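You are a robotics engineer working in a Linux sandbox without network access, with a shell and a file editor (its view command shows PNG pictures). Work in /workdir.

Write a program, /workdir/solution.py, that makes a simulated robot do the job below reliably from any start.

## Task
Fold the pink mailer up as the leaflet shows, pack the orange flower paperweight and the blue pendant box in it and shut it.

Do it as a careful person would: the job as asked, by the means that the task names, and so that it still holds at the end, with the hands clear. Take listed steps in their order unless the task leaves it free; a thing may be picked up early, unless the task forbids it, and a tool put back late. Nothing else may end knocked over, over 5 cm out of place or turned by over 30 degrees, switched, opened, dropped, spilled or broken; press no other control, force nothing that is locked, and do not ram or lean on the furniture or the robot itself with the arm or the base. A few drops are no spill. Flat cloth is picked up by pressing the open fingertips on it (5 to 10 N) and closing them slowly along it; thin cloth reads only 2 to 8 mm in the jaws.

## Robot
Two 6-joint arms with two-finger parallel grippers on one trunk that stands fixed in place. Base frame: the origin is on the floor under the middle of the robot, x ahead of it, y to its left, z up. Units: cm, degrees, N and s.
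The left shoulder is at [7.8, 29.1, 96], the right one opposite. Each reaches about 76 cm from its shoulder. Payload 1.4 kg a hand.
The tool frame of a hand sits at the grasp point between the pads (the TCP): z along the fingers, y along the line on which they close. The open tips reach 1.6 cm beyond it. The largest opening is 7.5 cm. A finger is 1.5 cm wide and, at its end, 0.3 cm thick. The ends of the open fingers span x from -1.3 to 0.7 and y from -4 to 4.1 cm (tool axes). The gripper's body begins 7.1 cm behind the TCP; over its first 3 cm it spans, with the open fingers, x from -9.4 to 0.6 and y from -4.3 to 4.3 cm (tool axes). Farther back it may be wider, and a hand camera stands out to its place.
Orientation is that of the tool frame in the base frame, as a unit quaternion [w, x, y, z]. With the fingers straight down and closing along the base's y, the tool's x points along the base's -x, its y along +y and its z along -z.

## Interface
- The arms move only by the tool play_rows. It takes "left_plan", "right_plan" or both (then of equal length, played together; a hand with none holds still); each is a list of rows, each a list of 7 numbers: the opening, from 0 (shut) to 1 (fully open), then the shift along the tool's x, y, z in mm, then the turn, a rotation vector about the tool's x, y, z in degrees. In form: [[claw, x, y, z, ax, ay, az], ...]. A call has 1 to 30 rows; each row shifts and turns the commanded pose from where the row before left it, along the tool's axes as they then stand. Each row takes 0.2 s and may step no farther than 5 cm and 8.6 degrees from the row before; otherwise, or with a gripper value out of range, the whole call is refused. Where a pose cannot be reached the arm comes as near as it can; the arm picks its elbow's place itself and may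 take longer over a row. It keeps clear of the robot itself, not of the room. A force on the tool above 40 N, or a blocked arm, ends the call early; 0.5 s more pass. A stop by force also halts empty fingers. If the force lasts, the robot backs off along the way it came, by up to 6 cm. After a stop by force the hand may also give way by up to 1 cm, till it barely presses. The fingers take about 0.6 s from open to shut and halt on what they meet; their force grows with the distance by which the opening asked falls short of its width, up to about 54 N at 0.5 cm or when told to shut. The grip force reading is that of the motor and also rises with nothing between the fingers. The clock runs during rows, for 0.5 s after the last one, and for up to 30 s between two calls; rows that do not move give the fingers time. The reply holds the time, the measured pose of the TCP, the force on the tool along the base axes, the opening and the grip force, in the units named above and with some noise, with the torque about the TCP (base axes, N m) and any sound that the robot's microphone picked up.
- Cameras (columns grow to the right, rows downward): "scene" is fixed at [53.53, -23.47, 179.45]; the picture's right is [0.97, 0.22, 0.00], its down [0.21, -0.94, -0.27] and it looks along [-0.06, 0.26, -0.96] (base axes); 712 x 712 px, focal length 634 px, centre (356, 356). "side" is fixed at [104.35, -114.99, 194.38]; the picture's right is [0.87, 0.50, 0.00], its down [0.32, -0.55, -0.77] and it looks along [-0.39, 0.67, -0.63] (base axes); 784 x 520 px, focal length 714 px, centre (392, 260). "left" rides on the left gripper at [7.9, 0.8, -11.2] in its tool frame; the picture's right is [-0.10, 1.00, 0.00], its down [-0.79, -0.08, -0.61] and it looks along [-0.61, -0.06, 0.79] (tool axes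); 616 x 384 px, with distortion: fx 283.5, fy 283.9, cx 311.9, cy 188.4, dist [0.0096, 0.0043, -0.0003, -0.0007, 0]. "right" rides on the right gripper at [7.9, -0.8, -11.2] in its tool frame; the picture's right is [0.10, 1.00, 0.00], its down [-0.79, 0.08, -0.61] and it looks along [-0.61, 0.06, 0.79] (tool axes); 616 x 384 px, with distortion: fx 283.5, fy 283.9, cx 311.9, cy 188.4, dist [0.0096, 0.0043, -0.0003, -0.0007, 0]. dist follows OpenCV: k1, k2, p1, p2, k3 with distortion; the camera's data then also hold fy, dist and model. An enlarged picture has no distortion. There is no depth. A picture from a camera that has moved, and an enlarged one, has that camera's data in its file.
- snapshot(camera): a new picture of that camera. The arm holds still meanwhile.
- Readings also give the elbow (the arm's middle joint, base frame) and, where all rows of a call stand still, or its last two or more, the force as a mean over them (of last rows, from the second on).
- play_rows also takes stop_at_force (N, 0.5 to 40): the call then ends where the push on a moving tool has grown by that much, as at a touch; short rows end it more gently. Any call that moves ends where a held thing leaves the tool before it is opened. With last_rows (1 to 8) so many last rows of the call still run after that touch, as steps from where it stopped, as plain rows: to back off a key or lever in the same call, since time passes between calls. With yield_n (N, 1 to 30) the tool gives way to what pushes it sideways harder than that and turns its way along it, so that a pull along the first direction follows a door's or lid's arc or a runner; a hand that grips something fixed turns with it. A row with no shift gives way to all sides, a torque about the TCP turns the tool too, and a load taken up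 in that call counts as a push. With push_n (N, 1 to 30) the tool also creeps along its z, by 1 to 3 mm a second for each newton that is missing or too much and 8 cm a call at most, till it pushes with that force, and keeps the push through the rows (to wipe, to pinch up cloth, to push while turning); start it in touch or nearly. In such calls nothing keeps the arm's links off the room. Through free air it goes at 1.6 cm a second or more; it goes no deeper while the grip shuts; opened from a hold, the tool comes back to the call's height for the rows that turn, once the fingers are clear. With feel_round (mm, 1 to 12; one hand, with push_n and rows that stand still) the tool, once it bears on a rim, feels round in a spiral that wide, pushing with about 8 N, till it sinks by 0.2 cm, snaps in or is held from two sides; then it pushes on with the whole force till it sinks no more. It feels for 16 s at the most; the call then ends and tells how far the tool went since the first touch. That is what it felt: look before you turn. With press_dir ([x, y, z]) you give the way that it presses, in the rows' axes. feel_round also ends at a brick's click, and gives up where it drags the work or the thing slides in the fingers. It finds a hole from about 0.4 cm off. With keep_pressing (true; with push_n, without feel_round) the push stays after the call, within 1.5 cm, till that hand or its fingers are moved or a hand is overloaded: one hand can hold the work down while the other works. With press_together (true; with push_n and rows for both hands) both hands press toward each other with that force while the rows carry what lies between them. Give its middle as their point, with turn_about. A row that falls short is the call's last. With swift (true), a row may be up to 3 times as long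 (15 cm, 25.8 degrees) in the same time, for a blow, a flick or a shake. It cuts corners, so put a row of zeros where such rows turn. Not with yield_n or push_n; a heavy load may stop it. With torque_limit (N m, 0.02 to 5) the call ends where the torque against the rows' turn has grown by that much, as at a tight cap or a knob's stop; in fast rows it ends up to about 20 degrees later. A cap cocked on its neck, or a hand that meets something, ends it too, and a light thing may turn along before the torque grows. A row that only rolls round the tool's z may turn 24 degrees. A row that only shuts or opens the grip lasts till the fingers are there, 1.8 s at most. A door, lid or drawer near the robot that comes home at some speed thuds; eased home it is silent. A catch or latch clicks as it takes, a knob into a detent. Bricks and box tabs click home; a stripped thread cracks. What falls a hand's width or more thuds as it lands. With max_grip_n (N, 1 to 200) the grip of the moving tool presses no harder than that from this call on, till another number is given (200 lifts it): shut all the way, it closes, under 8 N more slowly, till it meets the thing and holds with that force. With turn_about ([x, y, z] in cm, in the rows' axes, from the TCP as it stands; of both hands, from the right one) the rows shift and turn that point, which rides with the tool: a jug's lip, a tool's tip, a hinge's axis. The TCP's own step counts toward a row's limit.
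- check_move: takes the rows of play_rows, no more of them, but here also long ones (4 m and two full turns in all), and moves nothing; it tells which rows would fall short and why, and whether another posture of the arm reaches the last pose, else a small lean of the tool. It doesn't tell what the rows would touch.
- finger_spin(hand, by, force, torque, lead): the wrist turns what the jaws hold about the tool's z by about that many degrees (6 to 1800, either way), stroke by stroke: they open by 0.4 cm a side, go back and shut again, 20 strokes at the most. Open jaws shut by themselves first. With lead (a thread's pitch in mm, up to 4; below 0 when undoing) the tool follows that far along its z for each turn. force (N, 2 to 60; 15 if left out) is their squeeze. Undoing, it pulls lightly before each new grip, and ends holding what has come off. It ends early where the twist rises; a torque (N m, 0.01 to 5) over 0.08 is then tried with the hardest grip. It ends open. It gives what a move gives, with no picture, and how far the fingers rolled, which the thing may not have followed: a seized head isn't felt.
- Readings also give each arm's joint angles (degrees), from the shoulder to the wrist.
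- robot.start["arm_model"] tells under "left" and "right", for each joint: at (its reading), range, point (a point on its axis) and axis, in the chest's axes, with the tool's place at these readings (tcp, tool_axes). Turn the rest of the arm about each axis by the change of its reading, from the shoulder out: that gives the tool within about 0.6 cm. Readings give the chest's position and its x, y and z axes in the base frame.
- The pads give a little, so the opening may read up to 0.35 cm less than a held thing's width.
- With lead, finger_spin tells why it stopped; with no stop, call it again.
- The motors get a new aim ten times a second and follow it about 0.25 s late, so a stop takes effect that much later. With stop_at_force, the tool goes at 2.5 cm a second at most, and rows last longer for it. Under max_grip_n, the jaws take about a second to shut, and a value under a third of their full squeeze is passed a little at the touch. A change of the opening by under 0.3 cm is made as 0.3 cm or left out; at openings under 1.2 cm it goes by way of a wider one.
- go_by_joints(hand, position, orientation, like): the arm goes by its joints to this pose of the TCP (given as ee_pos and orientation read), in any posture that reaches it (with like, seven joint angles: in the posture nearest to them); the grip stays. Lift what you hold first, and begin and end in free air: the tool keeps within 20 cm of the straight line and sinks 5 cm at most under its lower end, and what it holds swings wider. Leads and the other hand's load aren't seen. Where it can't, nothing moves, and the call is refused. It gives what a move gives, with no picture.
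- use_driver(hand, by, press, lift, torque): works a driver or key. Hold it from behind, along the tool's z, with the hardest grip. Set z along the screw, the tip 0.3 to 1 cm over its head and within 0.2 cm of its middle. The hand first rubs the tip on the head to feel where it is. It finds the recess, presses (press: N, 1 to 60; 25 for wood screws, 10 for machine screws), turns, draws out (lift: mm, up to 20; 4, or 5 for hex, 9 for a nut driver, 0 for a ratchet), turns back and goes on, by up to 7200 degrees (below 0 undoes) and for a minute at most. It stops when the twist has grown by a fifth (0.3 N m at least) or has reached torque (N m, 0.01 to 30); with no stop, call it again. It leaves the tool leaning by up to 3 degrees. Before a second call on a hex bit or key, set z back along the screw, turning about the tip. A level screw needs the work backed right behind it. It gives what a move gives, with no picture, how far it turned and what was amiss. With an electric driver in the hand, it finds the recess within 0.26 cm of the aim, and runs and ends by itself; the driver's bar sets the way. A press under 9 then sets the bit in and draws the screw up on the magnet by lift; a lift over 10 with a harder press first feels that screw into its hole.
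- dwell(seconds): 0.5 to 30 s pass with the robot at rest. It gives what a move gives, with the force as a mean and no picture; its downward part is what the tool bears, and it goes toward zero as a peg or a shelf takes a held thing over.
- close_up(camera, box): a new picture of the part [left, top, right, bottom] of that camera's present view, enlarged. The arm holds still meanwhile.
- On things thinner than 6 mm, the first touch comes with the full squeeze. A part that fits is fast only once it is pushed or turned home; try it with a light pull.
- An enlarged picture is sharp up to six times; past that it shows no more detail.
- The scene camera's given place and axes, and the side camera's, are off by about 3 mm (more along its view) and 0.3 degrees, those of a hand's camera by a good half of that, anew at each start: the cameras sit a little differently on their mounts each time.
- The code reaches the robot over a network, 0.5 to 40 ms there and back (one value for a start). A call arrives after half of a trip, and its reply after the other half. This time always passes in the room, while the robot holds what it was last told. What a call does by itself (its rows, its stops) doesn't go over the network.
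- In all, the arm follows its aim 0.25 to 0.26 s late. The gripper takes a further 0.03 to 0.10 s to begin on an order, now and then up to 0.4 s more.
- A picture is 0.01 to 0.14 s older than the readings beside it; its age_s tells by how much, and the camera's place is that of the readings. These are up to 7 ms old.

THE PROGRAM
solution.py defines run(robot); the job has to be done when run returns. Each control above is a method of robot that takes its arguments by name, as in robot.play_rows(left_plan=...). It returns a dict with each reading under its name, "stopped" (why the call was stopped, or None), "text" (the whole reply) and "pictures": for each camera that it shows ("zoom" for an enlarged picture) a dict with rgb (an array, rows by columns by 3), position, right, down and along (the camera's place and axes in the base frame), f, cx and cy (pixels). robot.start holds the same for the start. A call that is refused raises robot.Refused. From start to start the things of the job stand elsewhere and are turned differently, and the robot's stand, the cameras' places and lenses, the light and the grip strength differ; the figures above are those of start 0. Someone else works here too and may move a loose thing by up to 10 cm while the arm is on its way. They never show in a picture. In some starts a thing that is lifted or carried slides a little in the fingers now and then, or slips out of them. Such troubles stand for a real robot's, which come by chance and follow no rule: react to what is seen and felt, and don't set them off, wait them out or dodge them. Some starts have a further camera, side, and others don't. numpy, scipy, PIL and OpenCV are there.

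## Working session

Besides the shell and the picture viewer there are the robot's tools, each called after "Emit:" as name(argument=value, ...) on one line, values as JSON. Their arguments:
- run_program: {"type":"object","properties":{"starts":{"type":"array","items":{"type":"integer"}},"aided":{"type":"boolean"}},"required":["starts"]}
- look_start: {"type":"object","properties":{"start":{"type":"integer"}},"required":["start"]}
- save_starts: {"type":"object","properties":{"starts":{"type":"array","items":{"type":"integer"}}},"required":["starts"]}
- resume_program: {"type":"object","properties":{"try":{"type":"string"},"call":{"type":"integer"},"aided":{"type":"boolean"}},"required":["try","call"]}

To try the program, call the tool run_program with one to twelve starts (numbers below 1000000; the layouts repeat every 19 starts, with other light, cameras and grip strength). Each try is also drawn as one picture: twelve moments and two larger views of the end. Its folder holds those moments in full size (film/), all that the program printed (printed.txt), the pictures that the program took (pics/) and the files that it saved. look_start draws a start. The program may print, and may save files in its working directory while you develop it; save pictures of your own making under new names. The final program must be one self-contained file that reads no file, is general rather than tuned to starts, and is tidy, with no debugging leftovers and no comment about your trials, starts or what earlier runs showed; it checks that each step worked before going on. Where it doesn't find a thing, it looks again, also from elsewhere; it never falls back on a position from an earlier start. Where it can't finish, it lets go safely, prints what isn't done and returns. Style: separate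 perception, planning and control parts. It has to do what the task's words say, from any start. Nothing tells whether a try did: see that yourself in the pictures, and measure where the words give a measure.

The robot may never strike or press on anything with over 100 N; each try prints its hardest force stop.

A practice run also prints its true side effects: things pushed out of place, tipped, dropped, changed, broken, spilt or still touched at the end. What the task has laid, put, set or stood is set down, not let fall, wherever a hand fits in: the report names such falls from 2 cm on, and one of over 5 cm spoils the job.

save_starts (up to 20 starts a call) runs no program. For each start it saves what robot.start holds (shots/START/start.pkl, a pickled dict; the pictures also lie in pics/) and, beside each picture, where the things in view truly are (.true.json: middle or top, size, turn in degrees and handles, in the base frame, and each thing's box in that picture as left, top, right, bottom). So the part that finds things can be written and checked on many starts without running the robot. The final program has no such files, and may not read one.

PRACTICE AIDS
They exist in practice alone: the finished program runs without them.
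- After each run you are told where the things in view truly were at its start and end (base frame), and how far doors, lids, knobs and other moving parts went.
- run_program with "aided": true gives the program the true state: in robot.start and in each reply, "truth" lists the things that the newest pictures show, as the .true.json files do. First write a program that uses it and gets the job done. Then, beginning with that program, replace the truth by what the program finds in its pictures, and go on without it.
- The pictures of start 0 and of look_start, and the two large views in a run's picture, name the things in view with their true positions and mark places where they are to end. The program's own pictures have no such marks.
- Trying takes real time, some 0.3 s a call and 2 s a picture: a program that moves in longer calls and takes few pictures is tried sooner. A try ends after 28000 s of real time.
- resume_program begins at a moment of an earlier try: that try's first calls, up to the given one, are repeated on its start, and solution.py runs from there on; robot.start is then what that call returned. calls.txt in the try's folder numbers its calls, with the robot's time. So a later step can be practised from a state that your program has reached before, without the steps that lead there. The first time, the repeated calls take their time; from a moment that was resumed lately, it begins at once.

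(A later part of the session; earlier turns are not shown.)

```bash
cd /workdir; sed -n 1,260p src/x_lab.py
```

```text
def proj(p,P):
    d=np.asarray(P,float)-p['position']; z=d@p['along']
    return np.stack([p['cx']+p['f']*(d@p['right'])/z,p['cy']+p.get('fy',p['f'])*(d@p['down'])/z],-1)
def undist(p):
    if 'dist' not in p: return p
    K=np.array([[p['f'],0,p['cx']],[0,p['fy'],p['cy']],[0,0,1]])
    return {**{k:v for k,v in p.items() if k!='dist'},'rgb':cv2.undistort(p['rgb'],K,np.array(p['dist']))}
def pinkness(rgb):
    f=rgb.astype(np.float32)+2; return (f[...,0]-f[...,1])/f[...,0]-np.maximum(0,f[...,1]-f[...,2])/f[...,0]*1.5
def moved(p,x,c):
    R=rot_exp(x[3:]); return {**p,'position':c+x[:3]+R@(p['position']-c),**{k:R@p[k] for k in ('right','down','along')}}
def flat_samples():
    S=20; m=np.zeros((45*S,45*S),np.uint8)
    for n,P in PANELS.items(): cv2.fillPoly(m,[np.round((P[3][:,:2]+[22,15])*S).astype(np.int32)],1)
    pts=[];nr=[]
    for n,P in PANELS.items():
        P=P[3][:,:2]
        for a,b in zip(P,np.roll(P,-1,0)):
            L=np.linalg.norm(b-a); k=max(1,int(L/.4)); d=(b-a)/L; nn=np.array([d[1],-d[0]])
            for t in (np.arange(k)+.5)/k:
                x=a+t*(b-a)
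                if not any(m[tuple(np.round((x+nn*e+[22,15])*S).astype(int)[::-1])] for e in (.15,.4,.8)): pts.append([*x,.3]); nr.append([*nn,0])
    return np.array(pts),np.array(nr)
def fit_flat(p,Mp,MR,c,x0=None):
    p=undist(p); pts,nr=flat_samples(); P=Mp+pts@MR.T; N=nr@MR.T
    pk=cv2.GaussianBlur(pinkness(p['rgb']),(0,0),.8); lum=p['rgb'].max(-1).astype(np.float32); H,W=pk.shape
    x=np.zeros(6) if x0 is None else x0.copy()
    for L in (30,30,20,12,8,5,4,4):
        q=moved(p,x,c); Pz=P
        uv=proj(q,Pz); n=proj(q,Pz+N*.05)-uv; tt=proj(q,Pz+np.cross(N,[0,0,1])*.05)-uv; n2=tt[:,::-1]*[1,-1]; n=n2*np.sign((n2*n).sum(1))[:,None]; n/=np.linalg.norm(n,axis=1)[:,None]
        t=np.arange(-L-3,L+3.1,.5); S=(uv[:,None]+t[None,:,None]*n[:,None]).astype(np.float32)
        a=cv2.remap(pk,S[...,0],S[...,1],1,borderValue=np.nan); l=cv2.remap(lum,S[...,0],S[...,1],1)
        g=np.nan_to_num(a[:,4:-8]-a[:,8:-4])*((l[:,12:]>.6*l[:,:-12])&(a[:,:-12]>.15)&(a[:,12:]<.13))
        k=g.argmax(1); ok=(g.max(1)>.06)&((Pz-q['position'])@q['along']>3); d=t[k+6]
        J=np.stack([((proj(moved(p,x+np.eye(6)[i]*.01,c),Pz)-uv)*n).sum(1)/.01 for i in range(6)],1)[ok]; r=d[ok]; dx=np.zeros(6)
        for _ in range(8):
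            w=1/(1+((r-J@dx)/max(.7,L/5))**2); Wp=np.diag([1,1,1,.1,.1,.1])
            dx=np.linalg.solve(J.T@(J*w[:,None])+Wp,J.T@(w*r)-Wp@x)
        x+=dx
    return x,ok.sum(),np.median(np.abs(r-J@dx))
def degs(a,b): return np.degrees(np.arccos(np.clip((a*b).sum(-1),-1,1)))
def lean_cost(way,width): return lambda R:(degs(-R[...,2],unit(way))/width)**2
class Lab:
    def __init__(s,robot):
        s.body=Body(Counted(robot)); s.cams={k:v for k,v in robot.start['pictures'].items()}; s.scene=Scene(true_mailer(s.body.robot),{})
    @property
    def m(s): return s.scene.mailer
    @property
    def r(s): return s.body.robot
    def snap(s,cam): s.cams[cam]=s.r.snapshot(camera=cam)['pictures'][cam]; return s.cams[cam]
    def zoom(s,cam,P,half):
        c=dict(s.cams[cam])
        if cam in SIDE:
            tip,R=s.body.arms[cam].pose; y=SIDE[cam]
            c.update(position=tip+R@(np.array([7.9,.8*y,-11.2])-TIP),right=R@[-.1*y,1,0],down=R@[-.79,-.08*y,-.61],along=R@[-.61,-.06*y,.79])
        u=proj(c,P); r=half*c['f']/((np.asarray(P)-c['position'])@c['along']); H,W=c['rgb'].shape[:2]
        return s.r.close_up(camera=cam,box=[int(max(0,u[0]-r)),int(max(0,u[1]-r)),int(min(W,u[0]+r)),int(min(H,u[1]+r))])['pictures']['zoom']
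    def sync(s,tag='',P=None,half=20,cam='scene'):
        if P is not None: s.zoom(cam,s.m.at(*P),half)
        t=true_mailer(s.r); print(tag,'| moved',((t.origin-s.m.origin)@s.m.axes)[:2],t.yaw-s.m.yaw,'tilt',s.r.T['pink mailer']['tilt'],short(t.folds)); return t
    def look(s,tag='',P=(0,3,3),half=22): s.scene.mailer=s.sync(tag,P,half)
    def loc(s,h): return (s.body.arms[h].tip-s.m.origin)@s.m.axes
    def show(s,h,tag=''):
        a=s.body.arms[h]; print(tag,h,'tip',s.loc(h),'err',(a.tip-a.aim.tip)@s.m.axes,'F',a.force@s.m.axes,'gap',a.gap,a.grip)
    def descr(s,poses):
        out=[]
        for p in poses:
            f=-p.R[:,2]@s.m.axes; x=p.R[:,0]@s.m.axes; out.append(f'{degs(f,Z):.0f}@{np.degrees(np.arctan2(f[1],f[0])):.0f}/x{np.degrees(np.arctan2(x[1],x[0])):.0f}')
        return ' '.join(out)
    def plan(s,h,stations,**kw):
        c,poses,balls=Course(s.scene,h,stations,**kw).best(s.body.arms[OTHER[h]].balls(),s.body.arms[h].aim_joints); print('plan',h,round(c,1),s.descr(poses)); assert c<60; return poses
    def calib(s,h):
        A=[];y=[]; arm=s.body.arms[h]; m=s.m; home=unit((np.array([6,30*SIDE[h],0])-m.origin)*[1,1,0]); lat=np.cross(Z,home)
        for P,way,x in (((-SIDE[h]*6,2,7),Z+.3*home,home),((0,0,7),Z+.4*home+.5*lat,home-lat),((0,5,7),Z+.4*home-.5*lat,home+lat)):
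            p=s.plan(h,[Station(m.at(*P),lambda R:lean_cost(way,15)(R)+(degs(R[...,0],unit(x))/40)**2)])[0]
            s.body.travel(s.scene,h,p); s.body.move(h,[p,p]); c=s.snap(h); tip=arm.read_pose[0]
            x,n,e=fit_flat(c,m.origin,m.axes,tip); J=jacobian(h,arm.read_joints); W=np.array([1,1,1,.2,.2,.2]); A.append(J*W[:,None]); y.append(x*W)
        A=np.vstack(A);y=np.concatenate(y); q=arm.aim_joints-arm.offset; arm.offset=np.linalg.solve(A.T@A+1e-4*np.eye(6),A.T@y); print('calib',h,arm.offset,np.abs(y-A@arm.offset).max())
        arm.aim=Pose(*forward(h,q+arm.offset),arm.aim.gap)
    def drag(s,h,uv,xy,yaw,N=6,gap=7):
        m=s.m; goal=Mailer(xy,yaw,m.folds); k=np.linspace(0,1,4); ms=[Mailer(m.origin+t*(goal.origin-m.origin),m.yaw+t*(yaw-m.yaw),m.folds) for t in k]
        A=np.array([turn(Z,a)@turn(Y,t)@FINGERS_DOWN for a in range(0,360,15) for t in range(-40,41,10)]); cost=np.abs(degs(-A[...,2],Z))/30
        for mm in ms:
            R=mm.axes@A; q,sp=inverse(h,mm.at(*uv,.3),R); cost=cost+tightness((sp-7)/5)+tightness(s.scene.clearance(arm_balls(h,q,gap),mm,('base',),s.body.arms[OTHER[h]].balls()))
        a=A[cost.argmin()]; print('drag',cost.min()); P=[Pose(mm.at(*uv,.3)+Z*tip_reach(mm.axes@a,Z),mm.axes@a,gap,-N*Z) for mm in ms]
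        s.body.travel(s.scene,h,P[0].but(3*Z,load=NO_LOAD)); s.body.move(h,[P[0].but(load=NO_LOAD),P[0]],step=1); s.body.move(h,P[1:],step=1,swing=3)
        s.body.move(h,[P[-1].but(load=NO_LOAD),P[-1].but(4*Z,load=NO_LOAD)],step=1.5); s.scene.mailer=goal
def begin(robot): return Lab(robot) if STATE is None else restore(robot)
def hold_plan(j,h,points,other,gap=0,touching=('base',)):
    best=None
    for k,P in enumerate(points):
        st=[Station(lambda R,z=z:P+Z*(z+tip_reach(R,Z,gap))[...,None],lambda R:(degs(-R[...,2],Z)/35)**2+(np.abs(R[...,2,1])*gap*3)**2,gap,touching=touching,steady=9) for z in (2.5,0)]
        c=Course(j.scene,h,st).best(other,j.body.arms[h].aim_joints)
        if best is None or c[0]+.3*k<best[0]: best=(c[0]+.3*k,*c[1:])
    print('hold',h,round(best[0],1),j.descr(best[1]),(best[1][1].tip-j.m.origin)@j.m.axes); return best[1]
def hold(j,h,poses,N=12):
    j.body.travel(j.scene,h,poses[0]); j.body.move(h,[poses[1],poses[1].but(load=-N*Z)],step=1)
def unhold(j,h):
    a=j.body.arms[h].aim.but(load=NO_LOAD); j.body.move(h,[a,a.but(3*Z)],step=1.5)
def both(j,h,poses,hh,react,**kw):
    b=j.body; rows=[]; hr=[]; base=b.arms[hh].aim
    for p in poses:
        r=b.arms[h].rows_along([p],**kw); rows+=r
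        L=np.r_[-react*p.load[:2],base.load[2:]]; a=b.arms[hh].aim.load
        for t in np.linspace(0,1,len(r)+1)[1:]: hr+=b.arms[hh].rows_to(base.but(load=a+t*(L-a)))
    b.play({h:rows,hh:hr})
ANY=lambda R:np.zeros(len(R))
def upright(width=35): return lambda R:(degs(-R[...,2],Z)/width)**2
def over(x,lim,width): return (np.maximum(x-lim,0)/width)**2
def elev(R,way): return np.degrees(np.arcsin(np.clip(-R[...,2]@way,-1,1)))
def lift_attitudes(d,tilts=(4,8),turns=(0,)):
    ax=np.cross(d,Z); return np.array([turn(Z,w)@turn(ax,-t)@np.c_[x,np.cross(-Z,x),-Z] for t in tilts for w in turns for x in (ax,-ax)])
def face_liking(n,least=12):
    return lambda R:over(-elev(R,n),-least,10)+upright(50)(R)
def on_face(P,n,off=0): return lambda R:P+n*(CARD/2+off+tip_reach(R,n))[...,None]
def sweep_stations(m,panel,u,v,angles,**kw):
    out=[]
    for a in angles:
        mm=m.folded({panel:a}); n=-mm.facing(panel); lk=face_liking(n) if a>=100 else (lambda d:lambda R:over(-elev(R,d),-14,7)+upright(50)(R))(m.axes@PANELS[panel][2])
        out.append(Station(on_face(mm.on(panel,u,v),n),lk,mailer=mm.folded({panel:a+25}) if a<100 else mm,touching=(panel,),**kw))
    return out
def pair(j,h,stations,points,states,gap=0,attitudes=None,hold_on=('base',)):
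    b=j.body; hh=OTHER[h]; work=Course(j.scene,h,stations,attitudes); _,_,free=work.best(); best=None
    for k,P in enumerate(points):
        lk=lambda R:upright(38)(R)+(np.abs(R[...,2,1])*gap*3)**2
        st=[Station(on_face(P+2.5*Z,Z),lk,gap,touching=hold_on)]+[Station(on_face(P,Z),lambda R:lk(R)*.3,gap,mailer=mm,touching=hold_on,steady=30) for mm in states]
        holder=Course(j.scene,hh,st); c,hp,hb=holder.best(free[::max(1,len(free)//4)],b.arms[hh].aim_joints)
        c2,wp,wb=work.best(hb[1],b.arms[h].aim_joints); c,hp,hb=holder.best(wb,b.arms[hh].aim_joints)
        if best is None or c+c2+.5*k<best[0]: best=(c+c2+.5*k,c,c2,hp,wp,hb,st)
    if best[0]>=45: print(np.round(best[:3],1)); why(j,h,stations,attitudes,best[5][1]); print('   holder'); why(j,hh,best[6]); raise Stuck('pair')
    print('pair',h,np.round(best[:3],1),'hold',(best[3][1].tip-j.m.origin)@j.m.axes,j.descr(best[3][:1]),'work',j.descr(best[4])); return best[3],best[4]
def fnote(j,h,E,d,panel,t):
    a=j.body.arms[h]; tip,R=a.pose; e=tip+R[:,1]*np.sign(R[:,1]@d)*a.gap/2-E; print('  ',t,'finger',round(e@d,2),round(e[2],2),'gap',a.gap,a.grip,'F',round(a.force@d,1),a.force[2],'ang',j.r.T[panel]['now'])
def lift_stations(m,panel,u,v,gap=5,tilt=10):
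    d=m.axes@PANELS[panel][2]; E=m.on(panel,u,v)*[1,1,0]+TABLE*Z; A=lift_attitudes(d,(tilt,)); n=lambda R:R[...,1]*np.sign(R[...,1]@d)[...,None]
    low=lambda x,z:lambda R:E+d*x+Z*(z+.25*sin(tilt))-n(R)*gap/2
    return [Station(low(x,z),ANY,gap,touching=(panel,),steady=30,attitudes=A) for x,z in((1.2,2),(0,0),(-1,4))]
def do_lift(j,h,wp,panel,u,v,r,top=54,G=4,ff=6,da=3,log=False):
    b=j.body; hh=OTHER[h]; arm=b.arms[h]; m=j.m; d=m.axes@PANELS[panel][2]; low=wp[1]; N=lambda t:fnote(j,h,true_mailer(j.r).folded({panel:0}).on(panel,u,v)*[1,1,0]+TABLE*Z,d,panel,t)
    b.travel(j.scene,h,wp[0]); b.move(h,[low.but(.8*d+.3*Z),low.but(.8*d-.4*Z)],step=.5); low=low.but(Z*(arm.tip-low.tip)[2]); N('down')
    b.move(h,[low.but(.8*d+.1*Z),low.but(.05*Z,load=-1.5*d)],step=.3); N('edge')
    both(j,h,[low.but(load=-ff*k*d-2*k*Z) for k in(.5,.75,1)],hh,1); N('ff')
    low=low.but(gap=0 if G else None); b.move(h,[low.but(load=-ff*d-2.5*Z)]*3,max_grip_n=G or 200); N('shut')
    arc=lambda a:low.but(r*((cos(a)-1)*d+sin(a)*Z),load=-np.interp(a,[25,55],[ff,2])*(d+.5*sin(a)*Z)+Z*min(1,a/4-1))
    A=np.arange(da,top+1,da)
    for part in (np.array_split(A,6) if log else [A]): both(j,h,[arc(a) for a in part],hh,1); N(part[-1])
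    a=arm.aim.but(gap=7,load=NO_LOAD); both(j,h,[a],hh,1); b.move(h,[a,a.but(d),a.but(3*Z+1.5*d)],max_grip_n=200)
def give(arm,way):
    q=arm.aim_joints; J=jacobian(arm.hand,q)[:3]; t=J.T@np.degrees(way)/100
    return way@J@np.degrees(t/JOINT_STIFFNESS)
def follow(j,h,poses,ways,force=1.,most=9,tol=.3,log=None,step=.8):
    b=j.body; arm=b.arms[h]
    for k,(p,n) in enumerate(zip(poses,ways)):
        for t in range(3):
            both(j,h,[p.but(load=force*n)],OTHER[h],1,step=step,swing=4); e=(p.tip-arm.tip)@n; f0=force; force=np.clip(force+.8*e/give(arm,n),0,most)
            if log: (j.zoom(*log[0]) if t==0 and not isinstance(log[0],str) else 0); print('  ',k,'f',round(f0,1),'e',round(e,2),(p.tip-arm.tip)@j.m.axes,[j.r.T[x]['now'] for x in log if isinstance(x,str)])
            if e<(tol if k==len(poses)-1 else 3*tol) or f0>=most: break
    return force
def wedge_stations(m,wall,s,angles=(30,60,90,120,145,164),u=6.5):
    sv=1 if wall=='back wall' else -1; ear=('right ' if s>0 else 'left ')+wall.split()[0]+' ear'; d=m.way(s,0); T=(wall,ear); v=sv*8.2
    lk=lambda R:over(-elev(R,d),-47,5)+(R[:,:,0]@d/.4)**2+(R[:,2,0]/.25)**2
    low=lambda uu,z:lambda R:m.at(s*uu,v)+Z*(z+tip_reach(R,Z))[:,None]
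    out=[Station(low(14.6,2),lk,touching=T),Station(low(14.2,.15),lk,touching=T,steady=30),Station(low(9,.15),lk,mailer=m.folded({ear:60}),touching=T,steady=30)]
    for a in angles:
        mm=m.folded({wall:a,ear:10 if a>100 else 45}); n=-mm.facing(wall)
        lk2=(lambda R,a=a:over(-elev(R,d),-(45 if a<45 else 30),6)+over(elev(R,m.way(0,-sv)),0,8)) if a<75 else face_liking(n,10)
        out.append(Station(on_face(mm.on(wall,s*u,sv*(8.6 if a<45 else 9.3)),n),lk2,mailer=mm,touching=T+(('lid',ear.split()[0]+' lid wing') if sv>0 else ())))
    return out
def release(j,h,up=3): unhold(j,h)
def grip_attitudes(n,spread=60,slack=(0,)):
    a=unit(np.cross(n,Z)); dn=np.cross(a,n); dn=dn*-np.sign(dn[2]); out=[]
    for e in slack:
        for phi in range(-spread,spread+1,10):
            z=dn*cos(phi)+a*sin(phi)
            for y in(n,-n): out.append(turn(a,e)@np.c_[np.cross(y,z),y,z])
    return np.array(out)
def shift_by_wall(j,h,xy,yaw):
    b=j.body; m=j.m; p='front wall'; ms=[Mailer(m.origin+t*(np.r_[xy,TABLE]-m.origin),m.yaw+t*(yaw-m.yaw),m.folds) for t in np.linspace(0,1,4)]; best=None
    for u in(-3,3):
        g=lambda mm:mm.on(p,u,-8.3); T=(p,)
        st=[Station(g(m)+4.5*Z,upright(),3,touching=T),Station(g(m),ANY,3,touching=T,steady=30)]+[Station(g(mm),ANY,.3,mm,T,steady=30,turned=turn(Z,mm.yaw-m.yaw)) for mm in ms[1:]]
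        c=Course(j.scene,h,st,grip_attitudes(m.facing(p))).best(b.arms[OTHER[h]].balls(),b.arms[h].aim_joints); best=c if best is None or c[0]<best[0] else best
    P=best[1]; print('shift',round(best[0],1),j.descr(P)); b.travel(j.scene,h,P[0]); b.move(h,[P[1]]); b.move(h,[P[1].but(gap=0)]*3,max_grip_n=20); j.show(h,'grip')
    b.move(h,[q.but(gap=0) for q in P[2:]],step=2,swing=5); b.move(h,[P[-1].but(gap=3)]*3+[P[-1].but(4.5*Z,gap=3)]); j.scene.mailer=ms[-1]
def straddle_plan(j,h,panel,u,v,top=32,g=7.4):
    m=j.m; d=m.axes@PANELS[panel][2]; ax=np.cross(d,Z); E=m.on(panel,u,v)*[1,1,0]+(TABLE+CARD)*Z; P=E-d*(g-.5)
    A=np.array([turn(d,t)@np.c_[x,np.cross(-Z,x),-Z] for t in range(-30,31,6) for x in (ax,-ax)])
    out=lambda R:R[...,1]*np.sign(R[...,1]@d)[...,None]
    place=lambda z:lambda R:P+out(R)*g/2+Z*(z+.55*np.abs(R[...,2,0]))[...,None]
    lk=lambda R:(R[...,2,0]/.3)**2; T=tuple(PANELS)
    st=[Station(place(z),lk,g,touching=T,steady=60,turned=turn(ax,a)) for z,a in((2.5,-2.5),(0,-2.5),(0,top/2),(0,top),(3,top))]
    c,p,_=Course(j.scene,h,st,A).best(j.body.arms[OTHER[h]].balls(),j.body.arms[h].aim_joints); return c,p,P,d,ax
def straddle(j,h,panel,u,v,top=32,N=22,G=13,da=2.5,log=True,hold_s=3):
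    b=j.body; arm=b.arms[h]; c,wp,P,d,ax=straddle_plan(j,h,panel,u,v,top); print('straddle',panel,h,round(c,1),j.descr(wp[1:4:2])); assert c<40
    def note(t):
        tip,R=arm.pose; o=R[:,1]*np.sign(R[:,1]@d); i=tip-o*arm.gap/2-P
        if log: print('  ',t,'inner',round(i@d,2),round(i[2],2),'roll',round(np.degrees(np.arcsin(o[2])),1),'gap',arm.gap,arm.grip,'F',round(arm.force@d,1),arm.force[2],'ang',j.r.T[panel]['now'])
    low=wp[1]; b.travel(j.scene,h,wp[0]); b.move(h,[low.but(.4*Z),low.but(load=-4*Z),low.but(load=-N*Z)],step=1); note('down')
    low=low.but(gap=0); b.move(h,[low.but(load=-N*Z)]*3,max_grip_n=G); note('shut')
    def at(a,share=1):
        T=turn(ax,a); tip=P+T@(low.tip-P); F=-N*Z; return Pose(tip,T@low.R,0,np.r_[F,share*np.cross(P-tip,F)])
    b.move(h,[at(0,k) for k in(.3,.6,.8,1)]); note('shift')
    for part in np.array_split(np.arange(da,top+2.6,da),5 if log else 1): b.move(h,[at(a) for a in part]); note(part[-1])
    if hold_s: b.wait(hold_s)
    a=arm.aim; b.move(h,[a.but(gap=7.5)]*3,max_grip_n=200); note('open'); b.move(h,[a.but(gap=7.5,load=NO_LOAD),wp[-1].but(gap=7.5)],step=1.5); note('up'); j.scene.mailer=j.m.folded({panel:16})
def k1_stations(m,s,angles):
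    w=('left' if s<0 else 'right')+' lid wing'; d=m.way(s,0); T=(w,'lid'); K='back wall'
    lk=lambda mm:lambda R:over(elev(R,mm.facing('lid')),38,5)+(degs(-R[...,2],unit(d+.8*Z))/30)**2+(R[:,:,0]@d/.5)**2
    low=lambda u,z:lambda R:m.at(s*u,16.3)+Z*(z+tip_reach(R,Z))[:,None]
    out=[Station(low(13.5,2.5),lk(m),touching=T),Station(low(13.2,.15),lk(m),touching=T,steady=20),Station(low(10.3,.15),lk(m),mailer=m.folded({w:60}),touching=T,steady=20)]
    for a in angles:
        mm=m.folded({K:a}); out.append(Station(on_face(mm.on(w,s*10.2,16.3),-mm.facing(w)),lk(mm),mailer=mm,touching=T))
    return out
def k2_stations(m,u,angles):
    K='back wall'; out=[]
    for a in angles:
        mm=m.folded({K:a}); n=-mm.facing(K); v=np.interp(a,[90,130],[14.5,10]); out.append(Station(on_face(mm.on(K,u,v),n),face_liking(n,8),mailer=mm,touching=(K,'lid')))
    return out
def why(j,h,stations,attitudes=None,other=None):
    c=Course(j.scene,h,stations,attitudes); names=['up']*4+['fore']*7+['wrist']*4+['palm']*11+['cam']*4+['fing']*30
    for s,(cost,q,tips,R,balls) in zip(stations,c.options):
        if other is not None: cost=cost+tightness(arm_clearance(balls,other))
        k=cost.argmin(); R=s.turned@R[k]; mm=s.mailer or j.m; D={n:d-RADII for n,d in {**mm.distances(balls[k]),'beam':BEAM.distance(balls[k])}.items()}; D['table']=balls[k][:,2]-TABLE-RADII
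        D={n:np.where(FROM_TIP<(7 if n in s.touching else 2),9,d) for n,d in D.items()}; n=min(D,key=lambda n:D[n].min())
        print('   cost %.0f like %.1f spare %.0f room %.1f'%(cost[k],s.liking(R[None])[0],inverse(h,tips[k],R)[1],j.scene.clearance(balls[k],s.mailer,s.touching)),n,names[D[n].argmin()],'%.1f'%D[n].min(),j.descr([Pose(tips[k],R,0)]),'' if other is None else 'other %.1f'%arm_clearance(balls[k],other))

def ear_stations(m,ear,angles):
    s=1 if 'right' in ear else -1; sv=1 if 'back' in ear else -1; out=[]; T=(ear,)
    for a in angles:
        mm=m.folded({ear:a}); n=-mm.facing(ear); o=mm.frames()[ear][1]@[s,0,0]
        lk=lambda R,n=n,o=o:np.minimum(over(-elev(R,n),-10,8),.5+over(-elev(R,n),25,6)+over(-elev(R,o),-35,6))+upright(50)(R)
        out.append(Station(on_face(mm.on(ear,s*11.7,sv*7.5),n),lk,mailer=mm,touching=T))
    f=out[0]; n=-m.folded({ear:angles[0]}).facing(ear)
    return [Station(lambda R,k=k:f.place(R)+1.2*n-k*R[...,2],f.liking,mailer=m,touching=T if k==0 else (),steady=20) for k in(5,0)]+out
def sweep(j,h,stations,points,states,panel,angles,first,N=18,force=1.5,most=4,wait=10,back=None,log=(),**kw):
    b=j.body; hh=OTHER[h]; m=j.m; hp,wp=pair(j,h,stations,points,states,**kw); hold(j,hh,hp,N)
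    b.travel(j.scene,h,wp[0]); b.move(h,wp[1:first],step=.8)
    f=follow(j,h,wp[first:],[m.folded({panel:a}).facing(panel) for a in angles],force=force,most=most,log=list(log),step=1.2); print('  f',round(f,1),j.r.T[panel]['now']); b.wait(wait)
    k=min(range(len(angles)),key=lambda i:abs(angles[i]-back)); P=wp[first+k:][::-1][1:]; e=P[-1]
    both(j,h,P+[e.but(-.5*m.folded({panel:angles[k]}).facing(panel)-5*e.R[:,2])],hh,1,step=1.5); unhold(j,hh)
    j.scene.mailer=m.folded({panel:.58*angles[-1]}); b.rest(j.scene,h); b.rest(j.scene,hh); j.look(SHORT(panel))
def do_F(j,h='left',top=151,u=-2.5):
    m=j.m; p='front wall'; a0=m.folds[p]; d=m.way(0,-1)
    if a0>65:
        A=(a0+5,100,115,130,140,top); w=sweep_stations(m,p,u,-9.3,A); w=[Station(m.on(p,u,-9.3,-2)+z*Z,w[0].liking) for z in(3,0)]+w; first=2
    else:
        A=(25,45,70,90,110,125,138,top); lk=lambda R:over(-elev(R,d),-38,5)+upright(60)(R)+(R[:,:,0]@d/.4)**2; first=3
        w=[Station(lambda R,v=v,z=z:m.at(u,v)+Z*(z+tip_reach(R,Z))[:,None],lk,touching=(p,)) for v,z in((-12.5,3),(-11.8,.15),(-9.3,.15))]+sweep_stations(m,p,u,-9.3,A); w[3].liking=lk
    s=SIDE[h]; sweep(j,h,w,[m.at(s*a,v,.15) for a,v in((1,2.5),(3,2.5),(5,2.5))],[m,m.folded({p:top})],p,A,first,most=14,back=75)
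def do_K(j,h='left',top=97,log=()):
    m=j.m; K='back wall'; A=(12,28,45,62,80,top); s=SIDE[h]
    sweep(j,h,k1_stations(m,-s,A),[m.at(s*u,v,.15) for u,v in((1,0),(3,-1),(5,-1))],[m,m.folded({K:top})],K,A,3,most=3,back=45,log=log)
def do_ear(j,ear,top=152,log=()):
    m=j.m; h=ear.split()[0]; a0=m.folds[ear]; A=list(np.linspace(a0,top,int((top-a0)/24)+2)); s=SIDE[h]
    sweep(j,h,ear_stations(m,ear,A),[m.at(s*u,v,.15) for u,v in((2,0),(4,0),(6,0))],[m],ear,A,2,force=1,most=4,back=70,log=log)
BOTH_FINGERS=np.r_[FINGER_BALLS,FINGER_BALLS*[1,-1,1,1]]
def against(mm,panel,u,v,give=.5,extra=(),**kw):
    o,ax=mm.frames()[panel]; P=mm.on(panel,u,v); n=-ax[:,2]
    def off(R):
```

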